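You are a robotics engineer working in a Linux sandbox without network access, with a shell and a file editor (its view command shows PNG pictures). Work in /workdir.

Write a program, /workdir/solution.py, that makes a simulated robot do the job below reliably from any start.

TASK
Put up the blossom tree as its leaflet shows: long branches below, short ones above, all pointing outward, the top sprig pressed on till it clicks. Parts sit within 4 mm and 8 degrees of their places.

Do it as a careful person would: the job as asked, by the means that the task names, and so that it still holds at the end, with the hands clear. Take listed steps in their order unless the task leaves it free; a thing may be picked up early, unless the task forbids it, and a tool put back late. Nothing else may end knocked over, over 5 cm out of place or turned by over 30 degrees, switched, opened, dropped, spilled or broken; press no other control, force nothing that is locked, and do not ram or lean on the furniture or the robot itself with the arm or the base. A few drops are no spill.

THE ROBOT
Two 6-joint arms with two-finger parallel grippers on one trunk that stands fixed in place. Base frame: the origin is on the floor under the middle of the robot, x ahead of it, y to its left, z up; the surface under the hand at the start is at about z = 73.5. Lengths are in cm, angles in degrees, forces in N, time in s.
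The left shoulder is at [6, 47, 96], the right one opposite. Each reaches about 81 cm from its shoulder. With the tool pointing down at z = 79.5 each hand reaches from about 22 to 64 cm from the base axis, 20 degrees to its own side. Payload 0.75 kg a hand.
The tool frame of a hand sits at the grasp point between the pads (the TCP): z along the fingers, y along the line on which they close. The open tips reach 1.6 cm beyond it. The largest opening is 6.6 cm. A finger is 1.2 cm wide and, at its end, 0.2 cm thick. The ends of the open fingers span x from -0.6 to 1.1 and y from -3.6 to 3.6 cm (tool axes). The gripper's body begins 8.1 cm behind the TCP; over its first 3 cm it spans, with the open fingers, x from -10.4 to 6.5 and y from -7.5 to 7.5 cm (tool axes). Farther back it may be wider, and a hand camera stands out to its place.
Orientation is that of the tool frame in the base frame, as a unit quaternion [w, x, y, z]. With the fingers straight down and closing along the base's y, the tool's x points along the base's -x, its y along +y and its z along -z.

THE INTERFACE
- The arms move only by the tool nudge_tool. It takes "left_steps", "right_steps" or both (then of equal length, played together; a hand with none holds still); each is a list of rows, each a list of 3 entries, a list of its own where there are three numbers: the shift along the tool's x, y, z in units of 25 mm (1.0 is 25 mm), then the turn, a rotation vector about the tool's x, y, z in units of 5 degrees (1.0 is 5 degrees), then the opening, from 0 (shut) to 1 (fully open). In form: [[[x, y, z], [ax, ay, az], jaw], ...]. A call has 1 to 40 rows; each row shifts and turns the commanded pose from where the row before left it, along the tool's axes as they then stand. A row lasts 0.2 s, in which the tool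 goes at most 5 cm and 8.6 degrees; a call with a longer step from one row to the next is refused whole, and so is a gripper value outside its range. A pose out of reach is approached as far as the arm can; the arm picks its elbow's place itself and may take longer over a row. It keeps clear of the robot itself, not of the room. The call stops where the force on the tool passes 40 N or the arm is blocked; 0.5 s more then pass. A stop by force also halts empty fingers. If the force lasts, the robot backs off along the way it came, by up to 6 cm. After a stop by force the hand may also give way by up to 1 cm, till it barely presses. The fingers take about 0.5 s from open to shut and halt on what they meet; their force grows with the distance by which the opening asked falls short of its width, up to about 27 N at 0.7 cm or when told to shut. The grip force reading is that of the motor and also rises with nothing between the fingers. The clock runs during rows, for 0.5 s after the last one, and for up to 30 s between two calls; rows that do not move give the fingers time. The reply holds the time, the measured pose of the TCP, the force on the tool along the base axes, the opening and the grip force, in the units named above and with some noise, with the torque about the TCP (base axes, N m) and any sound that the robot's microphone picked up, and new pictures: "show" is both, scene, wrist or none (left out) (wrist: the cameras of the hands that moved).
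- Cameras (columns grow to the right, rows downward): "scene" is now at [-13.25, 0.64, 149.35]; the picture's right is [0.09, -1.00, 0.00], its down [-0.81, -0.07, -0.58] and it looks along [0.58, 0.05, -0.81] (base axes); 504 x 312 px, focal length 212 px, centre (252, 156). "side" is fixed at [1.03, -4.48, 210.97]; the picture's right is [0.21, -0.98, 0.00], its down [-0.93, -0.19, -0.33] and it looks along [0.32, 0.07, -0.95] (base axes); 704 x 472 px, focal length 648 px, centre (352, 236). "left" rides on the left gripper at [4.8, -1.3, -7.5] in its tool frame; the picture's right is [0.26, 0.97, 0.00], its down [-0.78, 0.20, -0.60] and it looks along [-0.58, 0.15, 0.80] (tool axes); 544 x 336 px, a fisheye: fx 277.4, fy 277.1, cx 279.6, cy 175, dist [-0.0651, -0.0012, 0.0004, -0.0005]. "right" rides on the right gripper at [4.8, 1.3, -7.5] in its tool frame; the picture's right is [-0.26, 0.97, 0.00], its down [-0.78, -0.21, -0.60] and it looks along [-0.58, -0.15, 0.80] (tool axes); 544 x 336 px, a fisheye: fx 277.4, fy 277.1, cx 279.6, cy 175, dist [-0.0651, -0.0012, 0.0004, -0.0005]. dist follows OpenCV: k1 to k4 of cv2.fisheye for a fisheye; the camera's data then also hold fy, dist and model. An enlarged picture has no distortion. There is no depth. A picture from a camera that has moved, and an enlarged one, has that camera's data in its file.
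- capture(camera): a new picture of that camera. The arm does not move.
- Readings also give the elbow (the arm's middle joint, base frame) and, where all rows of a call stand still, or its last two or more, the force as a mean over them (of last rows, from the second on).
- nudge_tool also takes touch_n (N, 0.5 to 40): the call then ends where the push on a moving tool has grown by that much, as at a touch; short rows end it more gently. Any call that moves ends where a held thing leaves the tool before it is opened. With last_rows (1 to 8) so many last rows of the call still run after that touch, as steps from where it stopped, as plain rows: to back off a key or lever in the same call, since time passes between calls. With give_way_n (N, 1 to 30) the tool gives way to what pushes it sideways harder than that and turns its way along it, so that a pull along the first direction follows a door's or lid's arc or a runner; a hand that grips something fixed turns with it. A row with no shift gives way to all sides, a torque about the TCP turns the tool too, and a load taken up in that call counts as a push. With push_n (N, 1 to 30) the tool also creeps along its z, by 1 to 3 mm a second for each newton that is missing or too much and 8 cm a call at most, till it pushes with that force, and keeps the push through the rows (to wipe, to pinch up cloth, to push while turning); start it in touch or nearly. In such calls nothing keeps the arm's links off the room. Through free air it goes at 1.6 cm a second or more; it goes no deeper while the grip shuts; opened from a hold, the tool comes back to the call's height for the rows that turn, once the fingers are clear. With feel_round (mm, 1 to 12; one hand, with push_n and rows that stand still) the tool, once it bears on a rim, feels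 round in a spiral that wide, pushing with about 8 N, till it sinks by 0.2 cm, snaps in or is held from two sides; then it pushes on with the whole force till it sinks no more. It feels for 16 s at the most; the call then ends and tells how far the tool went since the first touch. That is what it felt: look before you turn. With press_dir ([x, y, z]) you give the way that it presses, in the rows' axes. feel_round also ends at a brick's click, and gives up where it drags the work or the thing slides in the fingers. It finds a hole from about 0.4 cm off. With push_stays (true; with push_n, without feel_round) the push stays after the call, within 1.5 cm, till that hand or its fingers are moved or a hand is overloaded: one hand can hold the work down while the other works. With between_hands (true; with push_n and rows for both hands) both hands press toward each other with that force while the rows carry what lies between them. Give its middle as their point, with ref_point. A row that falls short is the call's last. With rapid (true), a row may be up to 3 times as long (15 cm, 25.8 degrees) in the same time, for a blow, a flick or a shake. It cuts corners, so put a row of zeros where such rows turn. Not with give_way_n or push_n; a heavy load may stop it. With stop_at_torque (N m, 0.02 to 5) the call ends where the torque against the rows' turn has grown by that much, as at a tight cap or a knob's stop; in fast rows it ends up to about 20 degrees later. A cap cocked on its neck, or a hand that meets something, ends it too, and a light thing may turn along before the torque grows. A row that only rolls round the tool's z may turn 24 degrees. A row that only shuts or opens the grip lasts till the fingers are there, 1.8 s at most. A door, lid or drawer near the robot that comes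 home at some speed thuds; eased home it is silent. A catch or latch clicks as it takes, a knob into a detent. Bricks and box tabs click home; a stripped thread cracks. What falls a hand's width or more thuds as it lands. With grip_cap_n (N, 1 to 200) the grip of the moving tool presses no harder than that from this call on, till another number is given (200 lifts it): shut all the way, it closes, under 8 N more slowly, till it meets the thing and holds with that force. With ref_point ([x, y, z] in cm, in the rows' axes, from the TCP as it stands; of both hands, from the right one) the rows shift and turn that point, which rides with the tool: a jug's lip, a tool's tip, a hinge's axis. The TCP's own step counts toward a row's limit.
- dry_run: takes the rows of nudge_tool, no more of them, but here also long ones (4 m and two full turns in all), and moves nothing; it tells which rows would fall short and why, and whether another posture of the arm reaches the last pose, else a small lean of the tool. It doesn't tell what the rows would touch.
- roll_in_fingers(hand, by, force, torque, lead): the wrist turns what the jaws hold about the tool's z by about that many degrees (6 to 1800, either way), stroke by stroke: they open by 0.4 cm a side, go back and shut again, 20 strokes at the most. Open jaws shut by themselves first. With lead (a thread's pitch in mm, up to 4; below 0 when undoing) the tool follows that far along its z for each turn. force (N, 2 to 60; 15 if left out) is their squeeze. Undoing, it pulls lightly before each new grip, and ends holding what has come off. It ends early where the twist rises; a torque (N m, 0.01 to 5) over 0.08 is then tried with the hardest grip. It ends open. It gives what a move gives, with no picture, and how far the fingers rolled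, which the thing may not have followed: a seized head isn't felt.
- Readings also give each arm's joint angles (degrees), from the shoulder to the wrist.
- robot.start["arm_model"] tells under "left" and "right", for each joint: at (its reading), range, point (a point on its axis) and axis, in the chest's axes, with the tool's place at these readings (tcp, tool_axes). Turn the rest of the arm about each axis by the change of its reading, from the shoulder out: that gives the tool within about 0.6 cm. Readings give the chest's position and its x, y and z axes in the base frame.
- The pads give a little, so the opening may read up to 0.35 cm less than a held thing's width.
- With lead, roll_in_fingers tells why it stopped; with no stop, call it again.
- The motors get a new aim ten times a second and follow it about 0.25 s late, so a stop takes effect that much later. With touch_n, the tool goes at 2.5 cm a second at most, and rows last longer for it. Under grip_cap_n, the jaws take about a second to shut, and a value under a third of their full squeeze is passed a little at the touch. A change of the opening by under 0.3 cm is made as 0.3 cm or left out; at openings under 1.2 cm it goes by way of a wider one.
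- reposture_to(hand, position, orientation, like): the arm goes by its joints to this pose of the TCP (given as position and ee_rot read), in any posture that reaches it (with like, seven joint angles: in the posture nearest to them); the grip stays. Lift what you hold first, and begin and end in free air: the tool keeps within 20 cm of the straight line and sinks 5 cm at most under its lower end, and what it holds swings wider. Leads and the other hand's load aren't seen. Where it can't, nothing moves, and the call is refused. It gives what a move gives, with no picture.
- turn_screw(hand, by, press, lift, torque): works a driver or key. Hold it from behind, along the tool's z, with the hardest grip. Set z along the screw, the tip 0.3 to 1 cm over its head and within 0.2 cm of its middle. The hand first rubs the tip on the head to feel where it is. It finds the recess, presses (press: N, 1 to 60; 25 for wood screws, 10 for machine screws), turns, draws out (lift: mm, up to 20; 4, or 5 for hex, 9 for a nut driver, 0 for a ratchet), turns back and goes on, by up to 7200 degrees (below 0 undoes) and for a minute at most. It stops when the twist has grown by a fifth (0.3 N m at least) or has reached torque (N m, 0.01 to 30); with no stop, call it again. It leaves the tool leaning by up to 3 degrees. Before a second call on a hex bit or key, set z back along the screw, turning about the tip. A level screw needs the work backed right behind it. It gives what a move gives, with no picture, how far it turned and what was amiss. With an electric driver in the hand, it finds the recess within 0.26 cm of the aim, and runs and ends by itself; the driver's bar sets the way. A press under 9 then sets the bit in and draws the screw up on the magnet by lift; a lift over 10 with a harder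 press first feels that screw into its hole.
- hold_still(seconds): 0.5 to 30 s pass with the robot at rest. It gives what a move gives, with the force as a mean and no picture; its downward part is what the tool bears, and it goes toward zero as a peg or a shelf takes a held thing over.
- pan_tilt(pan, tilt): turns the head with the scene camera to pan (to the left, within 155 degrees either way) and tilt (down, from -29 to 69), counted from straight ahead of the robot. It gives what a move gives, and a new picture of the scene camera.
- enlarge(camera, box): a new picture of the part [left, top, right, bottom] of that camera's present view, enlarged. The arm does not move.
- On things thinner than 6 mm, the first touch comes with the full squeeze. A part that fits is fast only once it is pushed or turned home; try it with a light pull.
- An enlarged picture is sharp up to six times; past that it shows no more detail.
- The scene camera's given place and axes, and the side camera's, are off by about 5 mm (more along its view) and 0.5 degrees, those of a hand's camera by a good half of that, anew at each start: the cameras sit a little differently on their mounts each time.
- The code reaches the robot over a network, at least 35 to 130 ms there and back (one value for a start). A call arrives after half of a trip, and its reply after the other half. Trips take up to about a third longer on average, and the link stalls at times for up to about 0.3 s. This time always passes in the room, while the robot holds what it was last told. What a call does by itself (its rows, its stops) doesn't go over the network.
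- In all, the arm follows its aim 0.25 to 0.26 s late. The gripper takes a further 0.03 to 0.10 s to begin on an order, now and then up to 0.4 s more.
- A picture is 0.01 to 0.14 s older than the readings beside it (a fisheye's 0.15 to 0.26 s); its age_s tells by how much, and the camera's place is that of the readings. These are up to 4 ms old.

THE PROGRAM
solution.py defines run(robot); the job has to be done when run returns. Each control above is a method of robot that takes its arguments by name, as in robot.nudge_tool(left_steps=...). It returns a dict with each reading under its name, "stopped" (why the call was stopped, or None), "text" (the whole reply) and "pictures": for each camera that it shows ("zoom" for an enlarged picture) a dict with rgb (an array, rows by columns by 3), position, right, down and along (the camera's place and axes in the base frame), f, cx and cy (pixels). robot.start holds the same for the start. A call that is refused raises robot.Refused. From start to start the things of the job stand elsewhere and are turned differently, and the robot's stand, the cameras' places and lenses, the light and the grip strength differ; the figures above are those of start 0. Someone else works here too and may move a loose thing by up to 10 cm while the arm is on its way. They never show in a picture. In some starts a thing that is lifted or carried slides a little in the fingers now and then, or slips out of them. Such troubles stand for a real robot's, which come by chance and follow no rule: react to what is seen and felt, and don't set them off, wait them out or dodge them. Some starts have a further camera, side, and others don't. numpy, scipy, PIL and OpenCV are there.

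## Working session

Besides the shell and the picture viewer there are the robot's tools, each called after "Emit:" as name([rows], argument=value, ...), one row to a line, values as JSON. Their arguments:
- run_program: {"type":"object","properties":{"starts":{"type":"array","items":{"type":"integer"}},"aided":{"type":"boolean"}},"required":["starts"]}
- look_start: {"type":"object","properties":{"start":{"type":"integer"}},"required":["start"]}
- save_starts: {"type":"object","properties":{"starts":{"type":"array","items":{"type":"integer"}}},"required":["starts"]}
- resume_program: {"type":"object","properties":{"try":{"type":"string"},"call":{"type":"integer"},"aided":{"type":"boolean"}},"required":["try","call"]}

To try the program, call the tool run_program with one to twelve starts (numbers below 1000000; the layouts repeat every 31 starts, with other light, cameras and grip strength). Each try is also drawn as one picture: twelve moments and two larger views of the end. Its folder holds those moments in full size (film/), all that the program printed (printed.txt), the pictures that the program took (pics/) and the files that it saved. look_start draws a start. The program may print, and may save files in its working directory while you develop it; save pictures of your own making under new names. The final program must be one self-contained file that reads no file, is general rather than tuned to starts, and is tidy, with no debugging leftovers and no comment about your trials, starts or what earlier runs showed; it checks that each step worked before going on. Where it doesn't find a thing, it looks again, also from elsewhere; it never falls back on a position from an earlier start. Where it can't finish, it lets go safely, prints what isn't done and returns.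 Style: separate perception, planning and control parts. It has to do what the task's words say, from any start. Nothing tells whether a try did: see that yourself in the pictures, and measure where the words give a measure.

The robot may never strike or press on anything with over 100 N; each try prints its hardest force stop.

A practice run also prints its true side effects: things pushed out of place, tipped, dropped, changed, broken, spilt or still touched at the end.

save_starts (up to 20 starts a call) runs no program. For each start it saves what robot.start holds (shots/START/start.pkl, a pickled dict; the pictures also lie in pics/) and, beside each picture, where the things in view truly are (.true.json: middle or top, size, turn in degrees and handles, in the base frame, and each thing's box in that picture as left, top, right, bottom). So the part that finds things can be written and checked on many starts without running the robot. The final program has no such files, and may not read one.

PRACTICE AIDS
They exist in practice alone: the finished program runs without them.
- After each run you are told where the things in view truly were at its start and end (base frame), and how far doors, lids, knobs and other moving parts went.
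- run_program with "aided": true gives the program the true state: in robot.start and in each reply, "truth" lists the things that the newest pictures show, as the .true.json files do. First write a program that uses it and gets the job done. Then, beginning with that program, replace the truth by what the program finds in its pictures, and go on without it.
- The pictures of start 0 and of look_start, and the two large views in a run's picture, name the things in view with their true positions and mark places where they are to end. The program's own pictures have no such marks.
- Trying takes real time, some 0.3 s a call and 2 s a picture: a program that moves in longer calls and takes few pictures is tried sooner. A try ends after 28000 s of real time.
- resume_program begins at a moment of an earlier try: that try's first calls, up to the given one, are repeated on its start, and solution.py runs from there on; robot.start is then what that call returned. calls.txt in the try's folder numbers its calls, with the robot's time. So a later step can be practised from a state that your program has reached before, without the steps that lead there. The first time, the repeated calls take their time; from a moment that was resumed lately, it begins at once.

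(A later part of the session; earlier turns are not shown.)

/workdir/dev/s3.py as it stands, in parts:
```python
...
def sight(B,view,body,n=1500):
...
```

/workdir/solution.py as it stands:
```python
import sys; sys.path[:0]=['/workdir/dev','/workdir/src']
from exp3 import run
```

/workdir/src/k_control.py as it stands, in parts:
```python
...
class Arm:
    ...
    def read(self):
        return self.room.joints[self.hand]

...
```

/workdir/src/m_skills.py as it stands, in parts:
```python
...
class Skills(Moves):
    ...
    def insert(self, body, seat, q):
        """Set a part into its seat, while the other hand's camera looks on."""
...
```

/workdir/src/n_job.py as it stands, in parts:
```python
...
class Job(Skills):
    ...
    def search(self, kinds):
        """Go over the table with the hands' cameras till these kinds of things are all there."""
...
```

```bash
cd /workdir; cat src/l_plan.py; cat dev/probe.py
```

```text
from k_control import *

HAND_OVER, DETOUR, LIFT, HOVER = 3.0, 12.0, 3.0, 1.2
DEPTH = {"trunk": MOSS_TOP - TRUNK_SEATS[0][2, 3], "long": BRANCH_PEG, "short": BRANCH_PEG, "sprig": PIN_TOP - TRUNK_TOP}


def strain(q, slack=0.0):
    """Drawback of working in these postures; infinite near a limit or with a straight wrist."""
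    margin = np.degrees(np.concatenate([np.minimum(q - JOINT_LOW, JOINT_HIGH - q), np.abs(q[..., 4:5]) - np.radians(5)], -1))
    return np.where(margin.min(-1) < 2.5 - 2 * slack, np.inf, 1.5 * np.square(np.maximum(1 - margin / 18, 0)).sum(-1))


def action_costs(hand, now, things, tools, widths, slack=0.0):
    """For rows of tool poses to go through, with the fingers opened for a width: the drawback and the first posture."""
    q = np.moveaxis(inverse(hand, tools), -2, 1)
    cost = strain(q, slack).max(-1) + np.where(np.ptp(q, axis=2).max(-1) > 0.7, np.inf, travel(now, q[:, :, 0]) / 250)
    q, cost = q[np.arange(len(q)), cost.argmin(1)], cost.min(1)
    gap, least = np.ones(len(q)), 0.15 - 0.2 * slack
    for width in np.unique(widths):
        reach, balls = Reach(hand, things, width + PLAY), padded(width + PLAY)
        for moment in range(tools.shape[1]):
            rows = np.flatnonzero((widths == width) & (gap > least) & np.isfinite(cost))
            if len(rows):
                gap[rows] = np.minimum(gap[rows], clearance(things, carry(tools[rows, moment], balls), 1.0))
                if moment in (0, tools.shape[1] - 1):
                    gap[rows] = np.minimum(gap[rows], reach.arm_gap(q[rows, moment], 1.5) - 0.3)
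    return np.where(gap > least, cost + 2.5 * (1 - gap) ** 2, np.inf), q[:, 0]


def coming(tools):
    """The tool poses of a grasp: backed off, half way, lifted, and at the thing."""
    return np.stack([tools @ shift(z=-BACK), tools @ shift(z=-BACK / 2), shift(z=LIFT) @ tools, tools], 1)


def leaving(tools, high):
    """The tool poses of a release: that high over the place, half way, backed off, half way, and at the place."""
    return np.stack([shift(z=high) @ tools, shift(z=high / 2) @ tools, tools @ shift(z=-BACK), tools @ shift(z=-BACK / 2), tools], 1)


def tree(trunk, filled):
    """Shapes and poses of a trunk with these places filled."""
    return [(TRUNK.shape, trunk)] + [(PLACES[index][0].shape, trunk @ PLACES[index][1]) for index in filled]


class Pick(NamedTuple):
    cost: float
    body: Body = None
    hand: str = None
    grasp: Grasp = None
    posture: np.ndarray = None


class Planner:
    """Chooses parts, grasps, hand-overs and seats, each by the least drawback."""

    def __init__(self, room):
        self.room, self.misses = room, []

    def scenery(self, *without):
        """All but the arms; the fingertips may brush the board."""
        return self.room.things(without) + self.room.furniture(sunk=0.3)

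    def all_puts(self, model, things, seat):
        """The drawback of each firm grasp (columns) of each hand (rows) for setting a part on its seat."""
        grasps = grasps_for(model)
        tools, widths = leaving(seat @ grasps.tool[:grasps.firm], DEPTH[model.name] + HOVER), grasps.width[:grasps.firm]
        return np.array([action_costs(hand, self.room.posture(hand), things, tools, widths)[0] for hand in HANDS]) + grasps.cost[:grasps.firm]

    def ease(self, pot, trunk, places, filled):
        """The least drawback of filling each of these places of a tree that stands so."""
        things = [(POT.shape, pot)] + self.room.furniture()
        return np.array([min(self.all_puts(PLACES[index][0], things + tree(trunk, set(filled) - {index}), trunk @ PLACES[index][1]).min(), 9)
                         for index in places])

    def seats(self, model):
        """Where the next part of this kind may go: the drawback, and the pose in its host's frame."""
        room, pot = self.room, self.room.place(self.room.pot)
        if model is TRUNK:
            costs = np.array([self.ease(pot, pot @ seat, range(4, 8), range(7)).sum() for seat in TRUNK_SEATS])
            return list(zip(0.5 * (costs - costs.min()), TRUNK_SEATS))
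        if model is SPRIG:
            return [(0.0, PLACES[-1][1] @ turn(2, angle)) for angle in range(0, 360, 24)]
        free, trunk = [k for k, place in enumerate(PLACES) if place[0] is model and k not in room.mounted], room.place(room.trunk)
        loss = self.ease(pot, trunk, free, [*room.mounted, *free]) - self.ease(pot, trunk, free, room.mounted)
        return [(loss.max() - own, PLACES[k][1]) for own, k in zip(loss, free)]

    def outlook(self, model, seats, without):
        """The drawback still to come, with hand-overs, once a hand (rows) has a part with a firm grasp (columns)."""
        grasps, things, host = grasps_for(model), self.scenery(*without), self.room.place(self.room.host(model))
        ahead = np.min([drawback + self.all_puts(model, things, host @ seat) for drawback, seat in seats], 0)
        for _ in range(3):
            ahead = np.minimum(ahead, HAND_OVER + 0.5 * grasps.cost[:grasps.firm] + (grasps.pairs + ahead[::-1, None]).min(-1))
        return ahead

    def pick_costs(self, model, T, things, slack=0.0):
        """The drawback, and the first posture, of each grasp (columns) of each hand (rows) for a part that lies so."""
        grasps = grasps_for(model)
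        cost, q = zip(*(action_costs(hand, self.room.posture(hand), things, coming(T @ grasps.tool), grasps.width, slack) for hand in HANDS))
        return np.array(cost) + 0.3 * grasps.cost, np.array(q)

    def best_pick(self, bodies, ahead=None, slack=0.0):
        """The best way to take one of the bodies; a grasp with no way onward serves to lay it down anew."""
        picks = [Pick(np.inf)]
        for body in bodies:
            grasps, T, things = grasps_for(body.model), self.room.place(body), self.scenery(body)
            cost, q = self.pick_costs(body.model, T, things, slack)
            cost[:, :grasps.firm] += 2 * DETOUR if ahead is None else np.minimum(ahead, 2 * DETOUR)
            cost[:, grasps.firm:] += 2 * DETOUR
            cost += 4 * (clearance(self.room.things([body]), carry(shift(z=LIFT) @ T, body.model.shape.balls)) < -0.3)
            cost += RANDOM.uniform(1, 3, cost.shape) * sum(norm(spot - self.room.middle(body)) < 3 for spot in self.misses)
            side, k = np.unravel_index(cost.argmin(), cost.shape)
            picks.append(Pick(cost[side, k], body, HANDS[side], grasps.each[k], q[side, k]))
        return min(picks, key=lambda pick: pick.cost)

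    def grown(self, model):
        """The tree as it will stand once all parts of this kind are on it."""
        room = self.room
        trunk = room.place(room.trunk) if room.planted else room.place(room.pot) @ TRUNK_SEATS[0]
        return tree(trunk, range({TRUNK: 0, LONG: 4}.get(model, 7)))

    def access(self, body, T, more=(), ahead=0.0):
        """The least drawback of a firm grasp on a part that lies so, with more things about."""
        costs = self.pick_costs(body.model, T, self.scenery(body) + list(more))[0]
        return min((costs[:, :grasps_for(body.model).firm] + ahead).min(), DETOUR + np.min(ahead), 2 * DETOUR)

    def endangered(self, model):
        """The loose parts that will be hard to get at once all parts of this kind are on the tree."""
        room, grown = self.room, self.grown(model)
        near = [part for part in room.loose() if part.sure and norm((room.middle(part) - room.middle(room.pot))[:2]) < 26]
        losses = [self.access(part, room.place(part), grown) - self.access(part, room.place(part)) for part in near]
        return [near[k] for k in np.argsort(losses)[::-1] if losses[k] > 2.5]

    def next_pick(self):
        """What to take next, and whether it is only to be laid aside."""
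        room, model = self.room, self.room.due()
        due = [room.trunk] if model is TRUNK else [part for part in room.loose() if part.sure and part.model is model]
        endangered = self.endangered(model)
        urgent = [part for part in endangered if part in due][:1]
        for part in endangered:
            if part not in urgent and (pick := self.best_pick([part])).body:
                return pick, True
        ahead = self.outlook(model, self.seats(model), due * (model is TRUNK))
        for bodies in (urgent, due):
            if (pick := self.best_pick(bodies, ahead)).body:
                return pick, False
        for body in due:
            for part in room.loose():
                if part is not body and part.sure and self.hinders(part, body) and (pick := self.best_pick([part])).body:
                    return pick, True
        return self.best_pick(due, ahead, slack=1.5 + 0.5 * RANDOM.random()), False

    def hinders(self, part, body):
        return np.isfinite(self.pick_costs(body.model, self.room.place(body), self.scenery(body, part))[0]).any()

    def best_put(self, body, seats):
        """For a part as it is held: the drawback, the seat, and the posture over it."""
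        room, (drawbacks, poses) = self.room, map(np.array, zip(*seats))
        tools = room.place(room.host(body.model)) @ poses @ inv(room.belief.value[body])
        cost, q = action_costs(body.hand, room.posture(body.hand), self.scenery(body), leaving(tools, DEPTH[body.model.name] + HOVER),
                               np.full(len(seats), body.grasp.width), slack=1.0)
        cost += drawbacks + body.failures * RANDOM.uniform(0, 3, len(cost))
        return cost.min(), poses[cost.argmin()], q[cost.argmin()]

    def takes(self, body, ahead):
        """The drawback of each firm grasp with which the other hand could take the part over."""
        grasps, hold = grasps_for(body.model), inv(self.room.belief.value[body])
        onward = ahead[HANDS.index(OTHER[body.hand])]
        far = np.linalg.norm(grasps.point[:grasps.firm] - apply(hold, [0, 0, 0.9]), axis=1) > 1.2
        cost = HAND_OVER + grasps.beside(hold, body.grasp.width, np.isfinite(onward) & far) + onward
        return cost + body.failures * RANDOM.uniform(0, 1.5, len(cost))

    def meeting(self, body, grasp):
        """Postures, over the board and low, in which one hand offers the part and the other comes up to it."""
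        room, giver, taker = self.room, body.hand, OTHER[body.hand]
        board, things, T = room.place(room.board), self.scenery(body), np.tile(all_turns(), (4, 1, 1))
        spots = RANDOM.uniform([-30, -24, 9], [0, 24, 36], (len(T), 3))
        T[:, :3, 3] = apply(board, spots) - apply(T, [body.model.shape.middle])[:, 0]
        giving, taking = T @ inv(room.belief.value[body]), T @ grasp.tool
        cost = 0.05 * spots[:, 2] + 0.12 * np.maximum(-22 - spots[:, 0], 0)
        for hand, tools in ((giver, giving), (taker, taking)):
            q = inverse(hand, tools)
            cost = cost + (strain(q) + travel(room.posture(hand), q) / 150).min(1)
        order = np.argsort(cost)[:min(800, np.isfinite(cost).sum())]
        order = order[clearance(things, carry(T[order], body.model.shape.balls)) > SAFE_GAP + 0.5] if len(order) else order
        if not len(order):
            return None
        backed = [np.stack([tools[order] @ shift(z=-back) for back in backs], 1) for tools, backs in ((giving, (0, BACK)), (taking, (BACK, 0)))]
        (give, offered), (take, poised) = (action_costs(hand, room.posture(hand), things, tools, np.full(len(order), width))
                                           for hand, tools, width in zip((giver, taker), backed, (body.grasp.width, grasp.width)))
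        total = cost[order] + give + take
        for k in np.argsort(total)[:min(20, np.isfinite(total).sum())]:
            gaps = [Reach(hand, things + [(arm_shape(OTHER[hand], other), np.eye(4))], 2).gap(q)
                    for hand, q, other in ((giver, offered[k], poised[k]), (taker, poised[k], offered[k]))]
            if min(gaps) > 1.5:
                return offered[k], poised[k]
        return None

    def open_spots(self, body):
        """Ways to lay a held part flat on the board, clear of the rest: drawbacks, its poses, and the postures over them."""
        room, model, hand = self.room, body.model, body.hand
        balls = carry(all_turns(), model.shape.balls)
        lowest = (balls[..., 2] - balls[..., 3]).min(-1)
        weight = np.average(balls[..., 2], -1, model.shape.balls[:, 3] ** 2) - lowest
        turns = RANDOM.integers(len(weight), size=12000)
        T, cost = all_turns()[turns], 3 * (weight - weight.min())[turns]
        T[:, :2, 3] = RANDOM.uniform([-28, -25], [8, 25], (len(T), 2)) - apply(T, [model.shape.middle])[:, 0, :2]
        T[:, 2, 3] = 0.1 - lowest[turns]
        on_board = (np.abs(apply(T, model.shape.balls[:, :3])[..., :2]) < BOARD_HALF).all((1, 2))
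        T, others = room.place(room.board) @ T, room.things([body]) + room.furniture()[2:]
        cost += np.where(on_board, 0, np.inf) + strain(inverse(hand, T @ inv(room.belief.value[body]))).min(1)
        if room.known(room.pot):
            cost += 0.4 * np.maximum(22 - np.linalg.norm(apply(T, [model.shape.middle])[:, 0, :2] - room.middle(room.pot)[:2], axis=1), 0)
        T, cost = T[np.argsort(cost)[:1500]], np.sort(cost)[:1500]
        gap = clearance(others, carry(T, model.shape.balls))
        action, q = action_costs(hand, room.posture(hand), self.scenery(body), leaving(T @ inv(room.belief.value[body]), LIFT),
                                 np.full(len(T), body.grasp.width), slack=0.5)
        cost += action + np.where(gap > 0.7, 3 - gap, np.inf)
        if not np.isfinite(cost).any():
            raise Setback(f"there is no room to lay the {model.name} down")
        return cost, T, q

    def waiting_place(self, body):
        cost, _, q = self.open_spots(body)
        return q[cost.argmin()]

    def resting_place(self, body):
        """The posture over an open spot from which the part is easily taken on its way again."""
        room, model, (cost, T, q) = self.room, body.model, self.open_spots(body)
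        if not (room.known(room.pot) and room.known(room.trunk)):
            return q[cost.argmin()]
        ahead = self.outlook(model, self.seats(model), [body]) if model is room.due() else 0.0
        grown = [] if model is TRUNK else self.grown(SPRIG)
        tried = np.argsort(cost + RANDOM.uniform(0, 5, len(cost)))[:min(30, np.isfinite(cost).sum())]
        return q[min(tried, key=lambda k: cost[k] + self.access(body, T[k], grown, ahead))]
# instrumentation for practice runs: log file, overlays, checkpoints
import sys,os,time,pickle,io,traceback
import numpy as np, cv2
import n_job as K
from n_job import *
np.set_printoptions(precision=2,suppress=True,linewidth=200)
CENTRE={'long':[5.3,0,2.35],'short':[2.95,-.3,2.2],'sprig':[0,0,3.6],'trunk':[0,0,8.35],'pot':[0,0,2.7]}
S=dict(calls=0,t=0,n=0,truth=None,lengths=None,depth=0,reply=None)
def log(*a):
    with open('log.txt','a') as f: print(f"[{S['calls']} {S['t']:.0f}s]"+' '*S['depth'],*a,file=f)
class Spy:
    def __init__(s,robot): s._r=robot; s.start=robot.start; s.Refused=robot.Refused
    def __getattr__(s,name):
        def call(**k):
            try: r=getattr(s._r,name)(**k)
            except s.Refused as e: S['calls']+=1; log('!! refused',name,e); raise
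            S['calls']+=1; S['t']=r.get('time_s',S['t'])
            if r.get('truth'): S['truth']=r['truth']['things'] if isinstance(r['truth'],dict) else r['truth']
            if 'time_s' in r and name!='enlarge': S['reply']=r
            odd=[l for l in r['text'].splitlines() if l.startswith('heard')]
            if r['stopped'] or any('heard' in l for l in odd): log('!!',name,r['stopped'],' | '.join(odd)[:300])
            return r
        return call
def draw(v,T,model,im=None,col=(255,0,255)):
    if im is None: im=v.smooth[:,:,::-1].astype(np.uint8).copy()
    X=model.outline(inv(T)[:3,3],3/v.scale)[0]; Y=apply(T,X); Y=Y[Y[:,2]>3]
    for u in v.pixel(Y): cv2.circle(im,(int(round(u[0])),int(round(u[1]))),0,col,-1)
    return im
def overlay(room,views,bodies,good,tag,poses=None):
    ims=[]
    for v in views:
        im=v.smooth[:,:,::-1].astype(np.uint8).copy()
        for b in bodies:
            if room.known(b): draw(v,inv(room.belief.camera(v))@room.belief.place(b,v.joints),b.model,im,(255,0,255) if b in good else (255,255,0))
        ims.append(im if len(views)==1 and v.camera=='scene' else cv2.resize(im,(int(im.shape[1]*440/im.shape[0]),440),interpolation=cv2.INTER_AREA))
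    if ims: os.makedirs('ov',exist_ok=True); cv2.imwrite(f"ov/{S['calls']:04d}_{tag}.jpg",np.hstack(ims),[cv2.IMWRITE_JPEG_QUALITY,88])
def versus(body,T):
    if not S['truth']: return ''
    c=apply(T,CENTRE[body.model.name]); ts=[t for t in S['truth'] if body.model.name in t['name']]
    if not ts: return ''
    t=min(ts,key=lambda t:norm(c-t['centre'])); return f"truth d{c-t['centre']} tilt {tilt_of(T):.1f}|{t['tilt']} yaw {yaw_of(T):.1f}|{t['yaw']}"
_trace=Belief.trace
def trace(self,pairs,guesses,*a):
    out=_trace(self,pairs,guesses,*a)
    if S['lengths'] is None: S['lengths']=' '.join(f"{p[0].camera[0]}:{p[1].model.name[:2]} {l[0]:.0f}/{l[1]:.0f}" for p,l in zip(pairs,out[1]))
    return out
Belief.trace=trace
_observe=Eyes.observe
def observe(self,views,*bodies):
    R=self.room; before=[R.place(b) for b in bodies]; S['lengths']=None; out=_observe(self,views,*bodies)
    if not S.get('quiet'):
        log('obs',S['lengths'],'->',' '.join(f"{b.model.name} {apart(R.place(b),T,b.model.shape.middle)[0]:.2f}cm {apart(R.place(b),T)[1]:.1f}d {versus(b,R.place(b))}" if b in out else f'{b.model.name} LOST' for b,T in zip(bodies,before)))
        overlay(R,views,bodies,out,'_'.join(b.model.name for b in bodies))
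    return out
Eyes.observe=observe
_find=Eyes.find_parts
def find_parts(self,views,*a,**k):
    R=self.room; old=[b for b in R.parts if b.sure]; S['quiet']=True; _find(self,views,*a,**k); S['quiet']=False; new=[b for b in R.parts if b not in old or not b.sure]
    log('parts',' '.join(f"{b.model.name[:2]}{R.middle(b).round().astype(int)[:2]}/{tilt_of(R.place(b)):.0f}{'' if b.sure else '?'}" for b in (new if not a else [b for b in new if norm(R.middle(b)-a[0])<10])),f'sure {sum(b.sure for b in R.parts)} of {len(R.parts)}')
    overlay(R,views,R.parts+([] if a else [R.pot,R.trunk]),[b for b in R.parts if b.sure],'parts')
Eyes.find_parts=find_parts
def short(a):
    if isinstance(a,Body): return a.model.name
    if isinstance(a,Model): return a.name
    if isinstance(a,Grasp): return f'site{a.site}'+'R'*a.rough
    if isinstance(a,Pick): return f'{short(a.body)} {a.hand} {short(a.grasp)} cost {a.cost:.1f}'
    if isinstance(a,set): return str([m.name for m in a])
    if isinstance(a,np.ndarray): return str(np.degrees(a).round().astype(int)) if a.shape==(6,) else ''
    return f'{a:.1f}' if isinstance(a,float) else str(a) if isinstance(a,(str,int,np.integer)) else ''
def traced(cls,*names):
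    for name in names:
        def wrap_(f,name=name):
            def g(self,*a,**k):
                log(name,*[short(x) for x in a]); S['depth']+=1
                try: return f(self,*a,**k)
                finally: S['depth']-=1
            return g
        if hasattr(cls,name): setattr(cls,name,wrap_(getattr(cls,name)))
_settle=Arm.settle
def settle(self,goal,away,point,*a,**k):
    e=apart(self.tool,goal,point); n=S['calls']; _settle(self,goal,away,point,*a,**k); f=apart(self.tool,goal,point); log(f"settle {e[0]:.2f} {e[1]:.1f}d -> {f[0]:.2f} {f[1]:.1f}d in {S['calls']-n}")
Arm.settle=settle
_slide=Arm.slide
def slide(self,goal,*a,**k):
    try: _slide(self,goal,*a,**k)
    finally:
        e=apart(self.tool,goal)
        if e[0]>.45 or sys._getframe(1).f_code.co_name=='fetch' and 'free' in k: log('slide',sys._getframe(1).f_code.co_name,apply(inv(goal),self.tool[:3,3]),f'{e[1]:.1f}d F',S['reply'][self.hand+'_ft_force'])
Arm.slide=slide
_grip=Arm.grip
def grip(self,opening,*a,**k):
    out=_grip(self,opening,*a,**k)
    if opening==0: log('shut',self.hand,out,S['reply'][self.hand+'_gripper_force'])
    return out
Arm.grip=grip
_compare=Skills.compare
def compare(self,body,seat):
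    out=_compare(self,body,seat); R=self.room; d=inv(R.place(R.host(body.model))@seat)@R.place(body)
    log('offset',self.offset(body,seat),np.degrees(rotvec(d[:3,:3])).round(1),'F',body.hand and S['reply'][body.hand+'_ft_force']); return out
Skills.compare=compare
_follow=Arm.follow
def follow(self,*a,**k):
    _follow(self,*a,**k)
    if k.get('force'): log('press',k['force'][1][2],'F',S['reply'][self.hand+'_ft_force'],self.tool[:3,3])
Arm.follow=follow
_init=Setback.__init__
def init(self,*a): _init(self,*a); log('SETBACK',*a)
Setback.__init__=init
for _n in ('best_put','takes','seats','endangered'):
    def _w(f,n=_n):
        def g(self,*a,**k):
            t=time.process_time(); o=f(self,*a,**k)
            if n!='endangered' or o: log(n,f'{o[0]:.1f}' if n=='best_put' else f'{o.min():.1f}' if n=='takes' else [(b.model.name,self.room.middle(b).round()) for b in o] if n=='endangered' else np.array([x[0] for x in o])[:4])
            return o
        return g
    setattr(Planner,_n,_w(getattr(Planner,_n)))
MODELS={m.name:m for m in (POT,TRUNK,SPRIG,BOARD,LONG,SHORT)}
class P(pickle.Pickler):
    def persistent_id(s,o): return o.name if isinstance(o,Model) else 'robot' if type(o) is Link else None
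def save(job,tag=''):
    job.eyes.lenses={c:{**l,'rgb':np.zeros(l['rgb'].shape[:2]+(0,))} for c,l in job.eyes.lenses.items()}
    os.makedirs('ck',exist_ok=True); P(open(f"ck/{S['calls']}.pkl",'wb')).dump(job)
def restore(file,robot=None):
    link=robot and Link(Spy(robot))
    class U(pickle.Unpickler):
        def persistent_load(s,k): return link if k=='robot' else MODELS[k]
    S['calls']=int(os.path.basename(file)[:-4]); return U(open(file,'rb')).load()
_command=Arm.command
def command(self,aims,pace=1.0,rest=0,**k):
    b=(self.aim.copy(),self.read.copy(),self.extra.copy(),S['t'])
    try: return _command(self,aims,pace,rest,**k)
    finally:
        F=S['reply'][self.hand+'_ft_force']
        if norm(F)>16: log('force',self.hand,F,sys._getframe(2).f_code.co_name)
        with open('cmds.pkl','ab') as f: pickle.dump(dict(hand=self.hand,aims=np.array(aims),aim0=b[0],read0=b[1],extra=b[2],t0=b[3],read=self.read.copy(),t=S['t'],call=S['calls'],rest=rest,by=sys._getframe(1).f_code.co_name,force=F),f)
Arm.command=command
_anchor=Arm.anchor
def anchor(self): log('anchor',self.hand,np.degrees(self.extra)); _anchor(self)
Arm.anchor=anchor
traced(Moves,'park','retreat'); traced(Skills,'pick_up','measure','hand_over','insert','lay_down','fix','enter','draw_pot'); traced(Job,'survey','inspect','search','stand_clear')
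_advance=Job.advance
def advance(self): save(self); log('---- step',short(self.room.due()),f'cpu {time.process_time():.0f}'); _advance(self)
Job.advance=advance
def main(robot,resume=None,prepare=None):
    t0=time.time(); J=restore(resume,robot) if resume else Job(Spy(robot))
    try:
        if not resume: J.swing_aside()
        if prepare: prepare(J)
        J.work(); print('DONE')
    except (Impasse,Setback) as e: print('Giving up',e); J.give_up()
    except Exception as e: log(traceback.format_exc()); print(repr(e))
    save(J); R=J.room
    print('off',' '.join('%.2f/%.1f'%(apart(T,PLACES[k][1])[0],tilt_of(T) if k==7 else apart(T,PLACES[k][1])[1]) for k,T in sorted(R.mounted.items())),'cpu',round(time.process_time()),'wall',round(time.time()-t0))
```

```bash
cd /workdir; cat src/m_skills.py src/n_job.py
```

```text
from l_plan import *

PARKED = {hand: inverse(hand, frame([30, 46 * SIDE[hand], 110], [0.2, 0, -1], [-1, 0, 0]))[0] for hand in HANDS}
LANDMARKS = {"long": [[0, 0, -1.5], [0, 0, -0.5], [0, 0, 0.6], [0, 0, 1.6], [1.7, 0, 1.7], [3.2, 0, 2.0]],
             "short": [[0, 0, -1.5], [0, 0, -0.5], [0, 0, 0.6], [0, 0, 1.6], [1.6, 0, 1.8]],
             "sprig": [[0, 0, 0.2], [0, 0, 1.2], [0, 0, 2.2]],
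             "trunk": [[0, 0, 1.0], [0, 0, 16]] + [T[:3, 3] for T in SOCKETS],
             "pot": np.r_[square(5.6, 5.6), [[0, 0, 5.2]]]}
TIPS = {"trunk": [0, 0, 0], "long": [0, 0, -BRANCH_PEG], "short": [0, 0, -BRANCH_PEG], "sprig": [0, 0, 0]}
IN_HAND, STANDING = spread(0.1, 1.5), spread([0.15, 0.15, 0.03], [0.3, 0.3, 1])
PRESS_FORCES = (5, 9, 13, 17, 21, 25, 29)


class Moves:
    """Moves the arms through the room, and the hands' cameras to where they see."""

    def __init__(self, robot):
        self.robot, self.room = Link(robot), Room()
        self.arms = {hand: Arm(self.robot, self.room, hand) for hand in HANDS}
        self.eyes, self.planner = Eyes(self.robot, self.room), Planner(self.room)

    def reach(self, hand, opening=0.0):
        room, load, bounds = self.room, self.room.load(hand), None
        span, A = room.belief.span(("joints", hand)), np.zeros((6, len(room.belief.cov)))
        A[:, span] = jacobian(hand, room.posture(hand), room.tool(hand)[:3, 3])
        margin = np.clip(2 * room.belief.doubt(A)[0] - 1.5, 0, 3)
        if load:
            middle, edge = apply(room.belief.value[load], [load.model.shape.middle]), room.place(room.board)[0, 3] - BOARD_HALF[0]
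            load, bounds = carry(room.belief.value[load], load.model.shape.balls), lambda T: apply(T, middle)[..., 0, 0] - edge + SAFE_GAP
        return Reach(hand, room.obstacles(hand), max(opening, room.openings[hand]), load, bounds, margin)

    def in_the_way(self, hand, postures):
        """Whether the other arm stands too near to these postures."""
        room, load = self.room, self.room.load(hand)
        load = load and carry(room.belief.value[load], load.model.shape.balls)
        return Reach(hand, room.limbs([OTHER[hand]]), FULL_OPENING, load).gap(np.array(postures), 5.0).min() < 3

    def route(self, hand, q, opening=0.0):
        arm = self.arms[hand]
        if arm.adrift:
            arm.anchor()
        return self.reach(hand, opening).route(arm.q, q)

    def run(self, hand, path, rest=1):
        arm, loaded = self.arms[hand], self.room.load(hand)
        arm.follow(path, 0.7 if loaded else 1.0, rest, corners=True)
        self.room.belief.loosen(("joints", hand), np.full(6, np.radians(0.05) * min(travel(path[0], path[-1]) / 30, 1)))
        if apart(arm.tool, forward(hand, path[-1]))[0] > 2 or np.abs(arm.q - path[-1]).max() > 0.3:
            arm.adrift = True
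            raise Setback(f"the {hand} arm did not get where it was sent")
        if self.emptied(hand):
            raise Setback(f"the {loaded.model.name} has slipped out of the {hand} hand")

    def emptied(self, hand):
        return self.room.load(hand) and self.room.openings[hand] < 0.25

    def go(self, hand, q, opening=0.0, also=()):
        """Bring an arm to a posture; the other one is parked first if it stands in the way of it, or of the postures to come."""
        idle = not self.room.load(OTHER[hand])
        path = None if idle and self.in_the_way(hand, [q, *also]) else self.route(hand, q, opening)
        if path is None and idle:
            self.park(OTHER[hand])
            path = self.route(hand, q, opening)
        if path is None:
            raise Setback(f"the {hand} arm finds no free way")
        self.run(hand, path)

    def park(self, hand):
        if travel(self.arms[hand].q, PARKED[hand]) > 5:
            path = self.route(hand, PARKED[hand])
            if path is None:
                raise Setback(f"the {hand} arm finds no way back")
            self.run(hand, path)

    def swing_aside(self):
        """Raise both hands from where they start, and swing them out of the view."""
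        for hand, arm in self.arms.items():
            arm.anchor()
            raised = nearest_posture(hand, shift(z=max(0, 108 - arm.tool[2, 3])) @ arm.tool, arm.q)
            arm.follow([arm.q, raised, PARKED[hand]], corners=True)

    def retreat(self, hand):
        """Take a hand straight out of a tight spot: upward with a load, else the way its fingers point."""
        arm, load = self.arms[hand], self.room.load(hand)
        if not load and arm.asked == 0:
            arm.grip(self.room.openings[hand] + PLAY)
        reach = self.reach(hand)
        if reach.gap(arm.q) < 0.8:
            goals = [shift(z=LIFT) @ arm.tool, shift(z=LIFT / 2) @ arm.tool @ shift(z=-BACK / 2), arm.tool @ shift(z=-BACK)]
            paths = [line(hand, arm.q, goal) for goal in goals]
            gains = [reach.gap(path[1:]).mean() - 9 * (not in_range(path[-1], 2)) for path in paths] + np.eye(3)[0 if load else 2] * 0.3
            if gains.max() > reach.gap(arm.q):
                arm.follow(paths[gains.argmax()], free=False)

    def face(self, hand, points, used, **options):
        """Bring a hand's camera to where it sees the points from a new side, which is added to those used."""
        room, arm = self.room, self.arms[hand]
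        reach = self.reach(hand, FULL_OPENING)
        for q in reach.viewpoints(arm.q, points, room.obstacles(hand), used, **options):
            path = self.route(hand, q, FULL_OPENING)
            if path:
                arm.asked = FULL_OPENING if reach.gap(arm.q) > 1 else arm.asked
                self.run(hand, path, rest=2)
                used.append(unit(self.eyes.eye(hand)[:3, 3] - points.mean(0)))
                return True
        return False

    def marks(self, body):
        return apply(self.room.place(body), LANDMARKS[body.model.name])

    def shoot(self, cameras, centre, radius):
        return [view for camera in cameras for view in self.eyes.shoot(camera, centre, radius)]

    def picture(self, cameras, body):
        shape = body.model.shape
        return self.shoot(cameras, self.room.middle(body), 0.5 * (shape.high - shape.low).max() + 2.5)


class Skills(Moves):
    """Picks parts up, passes them from hand to hand, lays them down, and sets them in."""

    def fetch(self, hand, body, grasp, q):
        """Go to a posture a little way off a thing, come up to it under the camera's eye, and shut the fingers on it."""
        room, arm, pads = self.room, self.arms[hand], apply(inv(grasp.tool), grasp.point)
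        arm.asked = grasp.width + PLAY
        self.go(hand, q, arm.asked, [nearest_posture(hand, room.place(body) @ grasp.tool, q)])
        views = self.picture([hand] + [body.hand] * bool(body.hand), body)
        if not self.eyes.track(views, {body: spread(0.2, 1.5)}) and self.eyes.presence(views, body) < 0.5:
            raise Setback(f"the {body.model.name} is not where it was")
        goal = room.place(body) @ grasp.tool
        far, angle = apart(arm.tool, goal @ shift(z=-BACK), pads)
        if far > 1.5 or angle > 12:
            raise Setback(f"the {body.model.name} has moved")
        arm.slide(goal @ shift(z=-2.4))
        arm.settle(goal @ shift(z=-2.4), -goal[:3, 2], pads, 0.2)
        arm.slide(goal, free=False, slack=0.8)
        held = arm.grip(0, SOFT_GRIP if grasp.rough else FULL_GRIP)
        if held < (0.4 if grasp.rough else 0.45 * grasp.width) or held > grasp.width + 0.6:
            self.let_go(hand, grasp)
            raise Setback(f"the fingers missed the {body.model.name}")
        if not body.hand:
            room.belief.value[body] = pose(p=-arm.tool[:3, 1] * apply(inv(arm.tool) @ room.place(body), grasp.point)[1]) @ room.place(body)
        room.belief.hand_to(body, hand, room.joints)
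        room.belief.loosen(body, spread(0.3, 8) if grasp.rough else spread(0.15, 4), grasp.point)
        body.grasp, body.failures = grasp, 0

    def let_go(self, hand, grasp):
        arm = self.arms[hand]
        if body := self.room.load(hand):
            self.room.belief.hand_to(body, None, self.room.joints)
        arm.grip(grasp.width + PLAY)
        arm.slide(arm.tool @ shift(z=-BACK), 1.0, free=False, slack=2.0)

    def pick_up(self, pick):
        arm, body = self.arms[pick.hand], pick.body
        self.planner.misses.append(self.room.middle(body))
        body.sure = False
        self.fetch(pick.hand, body, pick.grasp, pick.posture)
        arm.slide(shift(z=LIFT + (body.model is TRUNK)) @ arm.tool, 0.8, rest=2, free=False, slack=1.5)
        self.measure(body)
        self.planner.misses.pop()

    def measure(self, body):
        """Learn how a part lies in the hand: with that hand's camera, and with the other's if that is not enough."""
        hand, used = body.hand, []
        for attempt in range(4):
            if self.emptied(hand):
                break
            helped = attempt > 0 and self.face(OTHER[hand], self.marks(body), used, rise=(0, 80))
            body.sure = self.eyes.track(self.picture([OTHER[hand]] * helped + [hand, "scene"], body), {body: IN_HAND})
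            if body.sure:
                return
        raise Setback(f"the {body.model.name} can't be made out in the hand")

    def hand_over(self, body, grasp, offered, poised):
        giver, taker, given = body.hand, OTHER[body.hand], body.grasp
        self.go(giver, offered)
        self.fetch(taker, body, grasp, nearest_posture(taker, self.room.place(body) @ grasp.tool @ shift(z=-BACK), poised))
        body.sure = False
        self.let_go(giver, given)
        if not self.eyes.track(self.picture([giver, taker, "scene"], body), {body: 2 * IN_HAND}):
            self.measure(body)
        body.sure = True

    def lay_down(self, body):
        room, hand = self.room, body.hand
        self.go(hand, self.planner.resting_place(body))
        self.eyes.track(self.picture([hand, "scene"], body), {body: IN_HAND})
        arm, fingers = self.arms[hand], carry(room.tool(hand), gripper(body.grasp.width + PLAY).balls)
        drop = min(room.floor_gap(body.model, room.place(body)[None])[0], (fingers[:, 2] - fingers[:, 3]).min() - BOARD_TOP)
        arm.slide(shift(z=-drop) @ arm.tool, free=False, slack=LIFT)
        body.sure = False
        self.let_go(hand, body.grasp)

    def over(self, body, seat, height):
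        """The tool pose that holds a part at that height over its seat."""
        return self.room.place(self.room.host(body.model)) @ seat @ shift(z=height) @ inv(self.room.belief.value[body])

    def offset(self, body, seat):
        """Where a part's tip is, from where it will be once the part is seated."""
        tip = TIPS[body.model.name]
        return apply(inv(self.room.place(self.room.host(body.model)) @ seat) @ self.room.place(body), tip) - tip

    def mouth(self, body, seat):
        return apply(self.room.place(self.room.host(body.model)) @ seat, TIPS[body.model.name]) + DEPTH[body.model.name] * UP

    def compare(self, body, seat):
        """Look at a part and its seat together, with all cameras; True if both were seen."""
        views = self.shoot([*HANDS, "scene"], self.mouth(body, seat) + UP, 10 if body.model is TRUNK else 6.5)
        return self.eyes.track(views, {body: IN_HAND, self.room.host(body.model): STANDING})

    def attend(self, watcher, body, seat):
        """Move a hand's camera about until a part and its seat are seen together."""
        mouth = self.mouth(body, seat)
        points, used = mouth + np.outer([-0.8, 0.2, 1.2, 2.2, 3.2][body.model is TRUNK:], UP), [unit(self.eyes.eye(OTHER[watcher])[:3, 3] - mouth)]
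        for _ in range(3):
            self.face(watcher, points, used, distance=(14, 22), rise=(10, 50))
            if self.compare(body, seat):
                return
        raise Setback(f"the {body.model.name} and its seat can't be made out together")

    def enter(self, body, seat):
        """From over its seat, lower a part's tip into the mouth; True if it went in."""
        arm, depth = self.arms[body.hand], DEPTH[body.model.name]
        high = self.over(body, seat, depth + 0.7)
        far, angle = apart(arm.tool, high)
        if far > 2.5 or angle > 12:
            raise Setback(f"the {body.model.name} or its seat has moved")
        arm.slide(high, 0.4)
        if not self.compare(body, seat):
            self.attend(OTHER[body.hand], body, seat)
        low = self.over(body, seat, depth + 0.3)
        arm.slide(low, 0.4)
        arm.settle(low, UP, apply(self.room.belief.value[body], TIPS[body.model.name]), 0.07)
        arm.slide(self.over(body, seat, depth - 0.7), 0.3, rest=2, free=False, slack=2.0)
        self.compare(body, seat)
        offset = self.offset(body, seat)
        return offset[2] < depth - 0.3 and norm(offset[:2]) < 0.35

    def push_home(self, body, seat):
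        for height in (-0.15, -0.4, -0.7):
            self.arms[body.hand].slide(self.over(body, seat, height), 0.3, rest=2, free=False, slack=3.0)
            if self.offset(body, seat)[2] < 0.2:
                return
            self.compare(body, seat)

    def press(self, body, seat):
        """Press the sprig down, harder step by step and keeping it straight, till it clicks."""
        arm, goal, lean = self.arms[body.hand], self.over(body, seat, 0), np.zeros(6)
        tip = self.room.place(body)[:3, 3]
        for force in PRESS_FORCES:
            sunk = -self.offset(body, seat)[2]
            if "snap" in self.robot.sounds or sunk > 0.7:
                break
            straight = nearest_posture(body.hand, shift(z=-sunk) @ goal, arm.q)
            lean += 0.7 * (straight - arm.q)
            arm.follow([arm.q, straight + lean], rest=3, free=False, force=(tip, -force * UP))
        arm.follow([arm.q, nearest_posture(body.hand, shift(z=self.offset(body, seat)[2]) @ goal, arm.q)], rest=2, free=False)

    def fix(self, body, seat):
        """Bring a part that has entered its seat home, let go of it, and see that it sits."""
        room, hand = self.room, body.hand
        try:
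            self.push_home(body, seat)
            if body.model is SPRIG:
                self.press(body, seat)
        finally:
            body.sure, room.clicked = False, body.model is SPRIG and "snap" in self.robot.sounds
            self.let_go(hand, body.grasp)
        room.belief.loosen(body, spread(0.15, 2))
        if not self.compare(body, seat):
            self.attend(OTHER[hand], body, seat)
        body.sure = True
        if not room.sits(body, room.host(body.model), seat):
            raise Setback(f"the {body.model.name} does not sit in its place")
        room.book()

    def insert(self, body, seat, q):
        """Set a part into its seat, while the other hand's camera looks on."""
        self.go(body.hand, q, also=[nearest_posture(body.hand, self.over(body, seat, 0), q)])
        self.attend(OTHER[body.hand], body, seat)
        self.robot.sounds = ""
        if not any(self.enter(body, seat) for _ in range(4)):
            raise Setback(f"the {body.model.name} does not go in")
        self.fix(body, seat)
from m_skills import *

MOST_STEPS, MOST_SETBACKS, MOST_SEARCHES = 150, 30, 4
SEARCH_SPOTS = [(0, 0), (2, -19), (2, 19), (-22, -17), (-22, 17), (-22, 0), (-24, -36), (-24, 36), (0, -38), (0, 38)]


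class Impasse(Exception):
    """The job can't be finished."""


class Job(Skills):
    """Keeps the picture of the room up to date, and builds the tree in the leaflet's order."""

    def __init__(self, robot):
        super().__init__(robot)
        self.uncalibrated, self.searches = list(HANDS), 0

    def nearer_hand(self, point):
        """The free hand that is best placed to look at a point."""
        return min((hand for hand in HANDS if not self.room.load(hand)), key=lambda hand: norm(point - SHOULDER[hand]))

    def stand_clear(self):
        """Take both hands out of the scene camera's view; one with a load waits over an open spot."""
        room = self.room
        for hand in HANDS:
            if self.emptied(hand):
                room.forget(room.load(hand))
        hands = sorted(HANDS, key=lambda hand: bool(room.load(hand)))
        for hand in hands:
            self.retreat(hand)
        for hand in sorted(hands, key=lambda hand: (bool(room.load(hand)), -self.reach(hand).gap(room.posture(hand), 8.0))):
            if room.load(hand):
                self.go(hand, self.planner.waiting_place(room.load(hand)))
            else:
                self.park(hand)

    def update(self, views):
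        """Check what is known against a far view, and find what isn't."""
        room, eyes = self.room, self.eyes
        for body, find in ((room.pot, eyes.find_pot), (room.trunk, eyes.find_trunk)):
            if not room.known(body) or not (body.hand or eyes.track(views, {body: 2 * STANDING}) or eyes.presence(views, body) > -1):
                find(views)
        room.book()
        eyes.find_parts(views)

    def survey(self):
        """Look over the whole table with the scene camera."""
        room, eyes = self.room, self.eyes
        eyes.turn_head(*RANDOM.uniform(-4, 4, 2) * ("scene" in eyes.lenses))
        view = eyes.panorama()
        if not room.known(room.board):
            eyes.find_board(view)
        if not room.known(room.board):
            raise Setback("the board can't be made out")
        self.update([view])
        if room.known(room.trunk):
            eyes.check_tree([view])

    def calibrate(self):
        """Learn the arms' offsets from views of the trunk and the pot."""
        room = self.room
        targets = [body for body in (room.trunk, room.trunk, room.trunk, room.pot, room.trunk) if room.known(body)]
        for hand in self.uncalibrated[:] if targets else ():
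            used, seen = [], 0
            while seen < 5 and len(used) < 9 and self.face(hand, self.marks(body := targets[len(used) % len(targets)]), used, distance=(22, 30)):
                seen += self.eyes.track(self.picture([hand], body), {body: 0.2 * STANDING})
            if seen < 3:
                raise Setback(f"the {hand} hand's camera has seen too little")
            self.uncalibrated.remove(hand)
            self.park(hand)

    def inspect(self, body):
        """Take two close views of a loose thing, or of the place where it was."""
        room, centre, marks, used, views = self.room, self.room.middle(body), self.marks(body), [], []
        nearer = self.nearer_hand(centre)
        for hand in (nearer, nearer, OTHER[nearer], OTHER[nearer]):
            if len(views) < 2 and self.face(hand, marks, used, distance=(17, 24)):
                views += self.shoot([hand], centre, 11 if body is room.trunk else 9)
        if body is room.trunk and views:
            if not self.eyes.track(views, {body: spread(0.3, 3)}):
                self.eyes.find_trunk(views)
            body.sure = room.known(body)
        elif len(views) == 2:
            self.eyes.find_parts(views, centre)
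        room.book()

    def take_stock(self):
        """Look closely at each loose thing that isn't known for sure; it takes both hands, free and calibrated."""
        room, visited = self.room, []
        while not self.uncalibrated and not room.held():
            bodies = room.loose() + [room.trunk] * (room.known(room.trunk) and not room.planted)
            doubtful = [body for body in bodies if not body.sure and sum(norm(spot - room.middle(body)) < 4 for spot in visited) < 3]
            if not doubtful:
                return
            body = min(doubtful, key=lambda body: room.middle(body)[1])
            visited.append(room.middle(body))
            self.inspect(body)

    def search(self, kinds):
        """Go over the table with the hands' cameras till these kinds of things are all there."""
        room = self.room
        if self.searches == MOST_SEARCHES:
            raise Impasse("not found: " + ", ".join(model.name for model in kinds))
        self.searches += 1
        for x, y in SEARCH_SPOTS:
            centre = apply(room.place(room.board), [x, y, 2])
            hand = self.nearer_hand(centre)
            if self.face(hand, centre + circle(8, 0, 6), [], distance=(32, 42), rise=(50, 89)) and (views := self.shoot([hand], centre, 17)):
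                self.update(views)
                self.take_stock()
            if not kinds & room.missing():
                return
        for part in room.loose():
            part.sure = False

    def deliver(self, body):
        """Bring a held part a step nearer to its place; one that has no way there is laid down."""
        room, planner = self.room, self.planner
        body.failures += 1
        if body.model is not room.due() or body.grasp.rough or body.failures > 4:
            return self.lay_down(body)
        if not body.sure:
            self.measure(body)
        seats = planner.seats(body.model)
        cost, seat, q = planner.best_put(body, seats)
        if cost > HAND_OVER:
            takes = planner.takes(body, planner.outlook(body.model, seats, [body]))
            for k in np.argsort(takes)[:6]:
                grasp = grasps_for(body.model).each[k]
                if takes[k] + 0.5 < min(cost, 2 * DETOUR) and (meeting := planner.meeting(body, grasp)):
                    return self.hand_over(body, grasp, *meeting)
        return self.insert(body, seat, q) if np.isfinite(cost) else self.lay_down(body)

    def advance(self):
        """Take the next step."""
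        room = self.room
        self.calibrate()
        self.take_stock()
        missing = room.missing()
        if missing & {POT, TRUNK}:
            self.search(missing & {POT, TRUNK})
        elif room.held():
            self.deliver(room.held())
        elif room.due() in missing or missing and not self.searches:
            self.search(missing)
        elif room.due():
            pick, aside = self.planner.next_pick()
            if not pick.body:
                raise Setback(f"no {room.due().name} can be got at")
            self.pick_up(pick)
            if aside:
                self.lay_down(pick.body)

    def work(self):
        """Go on until a fresh look shows the tree standing; after a setback, stand clear and look again."""
        room, setbacks, fresh = self.room, 0, False
        for _ in range(MOST_STEPS):
            try:
                if not (fresh and room.due()):
                    if room.known(room.board):
                        self.stand_clear()
                    self.survey()
                    fresh = True
                    if not room.due():
                        return
                self.advance()
            except Setback as setback:
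                print(f"Setback: {setback}.")
                setbacks, fresh = setbacks + 1, False
                if setbacks == MOST_SETBACKS:
                    break
        raise Impasse("too many attempts")

    def give_up(self):
        """Lay down what is held, take the hands away, and tell what isn't done."""
        room = self.room
        for hand in HANDS if room.known(room.board) else ():
            with suppress(Setback):
                if room.load(hand):
                    self.lay_down(room.load(hand))
                self.retreat(hand)
                self.park(hand)
        undone = ["trunk"] * (not room.planted) + [model.name for index, (model, _) in enumerate(PLACES) if index not in room.mounted]
        print("Not mounted:", ", ".join(undone))


def run(robot):
    job = Job(robot)
    try:
        job.swing_aside()
        job.work()
        print("The tree stands, and the sprig has clicked on.")
    except (Impasse, Setback) as reason:
        print(f"Giving up: {reason}.")
        job.give_up()
```

```bash
cd /workdir; cat > dev/build.py <<'EOF'
# concatenates src/*.py into the self-contained solution.py
import re,sys,glob,os
HEAD='''"""Puts up the blossom tree: the trunk into the pot, four long branches, three short ones, and the sprig till it clicks.

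Perception fits models of the kit to the cameras' pictures, and keeps the things' poses and the arms' errors in one filter.
Planning chooses grasps, hand-overs, seats and free ways. Control drives the soft arms and checks every step by sight.
Lengths are in cm. A pose is a 4x4 matrix in the base frame unless said otherwise.
"""
'''
ORDER=[('a_math','Geometry'),('b_arm','The arms\' kinematics'),('c_shapes','Rough shapes'),('d_models','Perception: models of things'),('e_kit','Perception: the kit'),
       ('f_vision','Perception: fitting models to pictures'),('g_world','Perception: what is known of the room'),('j_eyes','Perception: finding and following the things'),
       ('h_motion','Planning: free ways'),('i_grasps','Planning: grasps'),('l_plan','Planning: what to do next, and how'),
       ('k_control','Control: the arms'),('m_skills','Control: moves and skills'),('n_job','The job')]
imports,parts=[],[]
for name,title in ORDER:
    body=[]
    for line in open(f'/workdir/src/{name}.py').read().splitlines():
        if re.match(r'from [a-z]_\w+ import \*',line): continue
        if re.match(r'(from \S+ )?import ',line):
            if line not in imports: imports.append(line)
            continue
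        body.append(line)
    parts.append(f"# {'-'*118}\n# {title}\n# {'-'*118}\n\n"+'\n'.join(body).strip('\n')+'\n')
third=lambda l: bool(re.search('numpy|cv2|scipy',l))
key=lambda l: l.split()[1]
text=HEAD+'\n'.join(sorted([l for l in imports if not third(l)],key=key))+'\n\n'+'\n'.join(sorted([l for l in imports if third(l)],key=key))+'\n\n\n'+'\n\n'.join(parts)
out=sys.argv[1] if len(sys.argv)>1 else '/workdir/solution.py'
open(out,'w').write(text); compile(text,out,'exec'); print(out,len(text.splitlines()),'lines')
EOF
dev/py dev/build.py; cat dev/py; cd /tmp && time python3 -c "
import sys; sys.path.insert(0,'/workdir'); import solution; print('ok')"; python3 -m pyflakes /workdir/solution.py 2>&1 | head; cd /workdir; cat dev/exp3.py; git --version
```

```text
/workdir/solution.py 2455 lines
#!/bin/bash
PYTHONPATH=/workdir/dev:/workdir/src:$PYTHONPATH OMP_NUM_THREADS=1 OPENBLAS_NUM_THREADS=1 exec python "$@"
ok
python3.13: No module named pyflakes
from probe import *
def run(robot):
    J=restore('/workdir/runs/018_start17/ck/235.pkl',robot); R,P=J.room,J.planner
    b=[p for p in R.parts if p.model is LONG][0]; g=grasps_for(LONG); hand='left'; arm=J.arms[hand]
    cost,q=P.pick_costs(LONG,R.place(b),P.scenery(b)); cost,q=cost[0],q[0]
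    vert=np.abs(g.tool[:,2,1]); out=[]
    for site,lo,hi in ((3,.85,1.1),(3,0,.3),(2,.5,.85),(2,0,.3)):
        c=np.where((g.site==site)&(vert>=lo)&(vert<hi),cost,np.inf); k=c.argmin()
        if not np.isfinite(c[k]): continue
        G=g.each[k]; print('site',site,'vert %.2f'%vert[k],'tool z in part',G.tool[:3,2],'cost %.1f'%c[k])
        for cap,tilt in ((200,0),(7,0),(200,4),(7,4)):
            try:
                _grip=arm.grip; arm.grip=lambda o,f=200,rest=2:_grip(o,cap if o==0 else 200,rest)
                J.fetch(hand,b,G,nearest_posture(hand,R.place(b)@G.tool@shift(z=-BACK),q[k])); del arm.grip
                T0,B0=arm.tool,R.place(b); F0=np.array(S['reply']['left_ft_force']); txt=f'  cap {cap} tilt {tilt} w {R.openings[hand]} gf {S["reply"]["left_gripper_force"]}'
                for h in (.7,1.5):
                    goal=B0@shift(z=h-1)@turn(1,tilt)@shift(z=1)@inv(B0)@T0
                    arm.slide(goal,.3,rest=2,free=False,slack=5)
                    txt+=f' | up {(R.place(b)[2,3]-B0[2,3]):.2f} F {np.round(S["reply"]["left_ft_force"])}'
                arm.slide(shift(z=-.1)@T0,.4,rest=1,free=False,slack=5); J.let_go(hand,G); R.belief.value[b]=B0; print(txt)
            except Setback as e:
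                print('  setback',e)
                if 'grip' in vars(arm): del arm.grip
                if b.hand: J.let_go(hand,G); R.belief.value[b]=B0
                J.retreat(hand)
real	0m0.414s
user	0m0.490s
sys	0m0.052s
bash: git: command not found
```

Emit:
run_program(starts=[32])

```text
start 32: the program ran to its end; ended at 1014 s after 591 calls; force stops 3, the hardest at 45 N; side effects: none; picture: runs/020_start32/film.png
truly, at the start (base frame, cm): blue glazed pot middle [54.0, -4.1, 77.1], turned -107.0 degrees; tree trunk middle [34.8, -12.1, 79.8], turned -85.0 degrees; long branch middle [36.2, 18.9, 78.8], turned 88.0 degrees; long branch middle [45.4, 18.7, 78.8], turned 88.0 degrees; long branch middle [54.6, 18.4, 78.8], turned 88.0 degrees; long branch middle [63.8, 18.1, 78.8], turned 88.0 degrees; short branch middle [63.9, -21.5, 76.4], turned 143.0 degrees; short branch middle [38.0, -25.9, 75.5], turned 97.0 degrees; short branch middle [53.6, -19.1, 76.3], turned -93.0 degrees; top sprig middle [43.2, -11.5, 75.5], turned -108.0 degrees; blossom tree work board middle [61.1, -1.7, 75.4], turned -92.0 degrees
truly, at the end (base frame, cm): blue glazed pot middle [53.0, 3.4, 77.1], turned -107.0 degrees; tree trunk middle [58.7, 24.7, 80.2], turned 95.0 degrees; long branch middle [50.6, 34.4, 75.8], turned 144.0 degrees; long branch middle [61.2, 32.4, 86.8], turned 65.0 degrees; long branch middle [61.9, 17.3, 87.1], turned -56.0 degrees; long branch middle [51.5, 31.5, 76.5], turned 128.0 degrees; short branch middle [53.2, 30.1, 84.4], turned 97.0 degrees; short branch middle [49.6, 22.2, 80.4], turned -145.0 degrees; short branch middle [52.7, -11.8, 76.3], turned -93.0 degrees; top sprig middle [45.6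, -17.4, 75.5], turned 26.0 degrees; blossom tree work board middle [60.2, 5.8, 75.4], turned -92.0 degrees; red gift box left front ear middle [38.5, 23.5, 43.5], turned to -0.0 degrees (shut 90.0, open 0.0); red gift box front wall middle [38.4, 12.0, 43.5], turned to 0.0 degrees (shut 90.0, open 0.0); blossom tree leaflet middle [79.9, 5.0, 87.7], turned -92.0 degrees; red gift box right front ear middle [38.6, 0.5, 43.5], turned to -0.0 degrees (shut 90.0, open 0.0)
truly, parts that move: red gift box right front ear turns from 90 (shut) to 0 (open) degrees: -0 at the start, -0 to -0 on the way, -0 at the end; red gift box front wall turns from 90 (shut) to 0 (open) degrees: 0 at the start, 0 to 0 on the way, 0 at the end; red gift box left front ear turns from 90 (shut) to 0 (open) degrees: -0 at the start, -0 to -0 on the way, -0 at the end
Setback: the left hand was held up on its way.
Setback: the left arm stopped: stopped in row 3 (left hand): the force on the tool passed its limit at 40 N (the readings are from after the stop); the commanded pose is now the measured one.
Setback: the left arm stopped: stopped in row 4 (left hand): the force on the tool passed its limit at 40 N (the readings are from after the stop); the commanded pose is now the measured one.
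Setback: the left arm stopped: stopped in row 10 (left hand): the held thing left the tool; the commanded pose is now the measured one.
Setback: the short does not sit in its place.
Setback: the short and its seat can't be made out together.
Setback: the left arm stopped: stopped in row 33 (left hand): the force on the tool passed its limit at 45 N (the readings are from after the stop); the commanded pose is now the measured one.
Setback: the left arm did not get where it was sent.
Giving up: not found: trunk.
Not mounted: short, short, sprig
```

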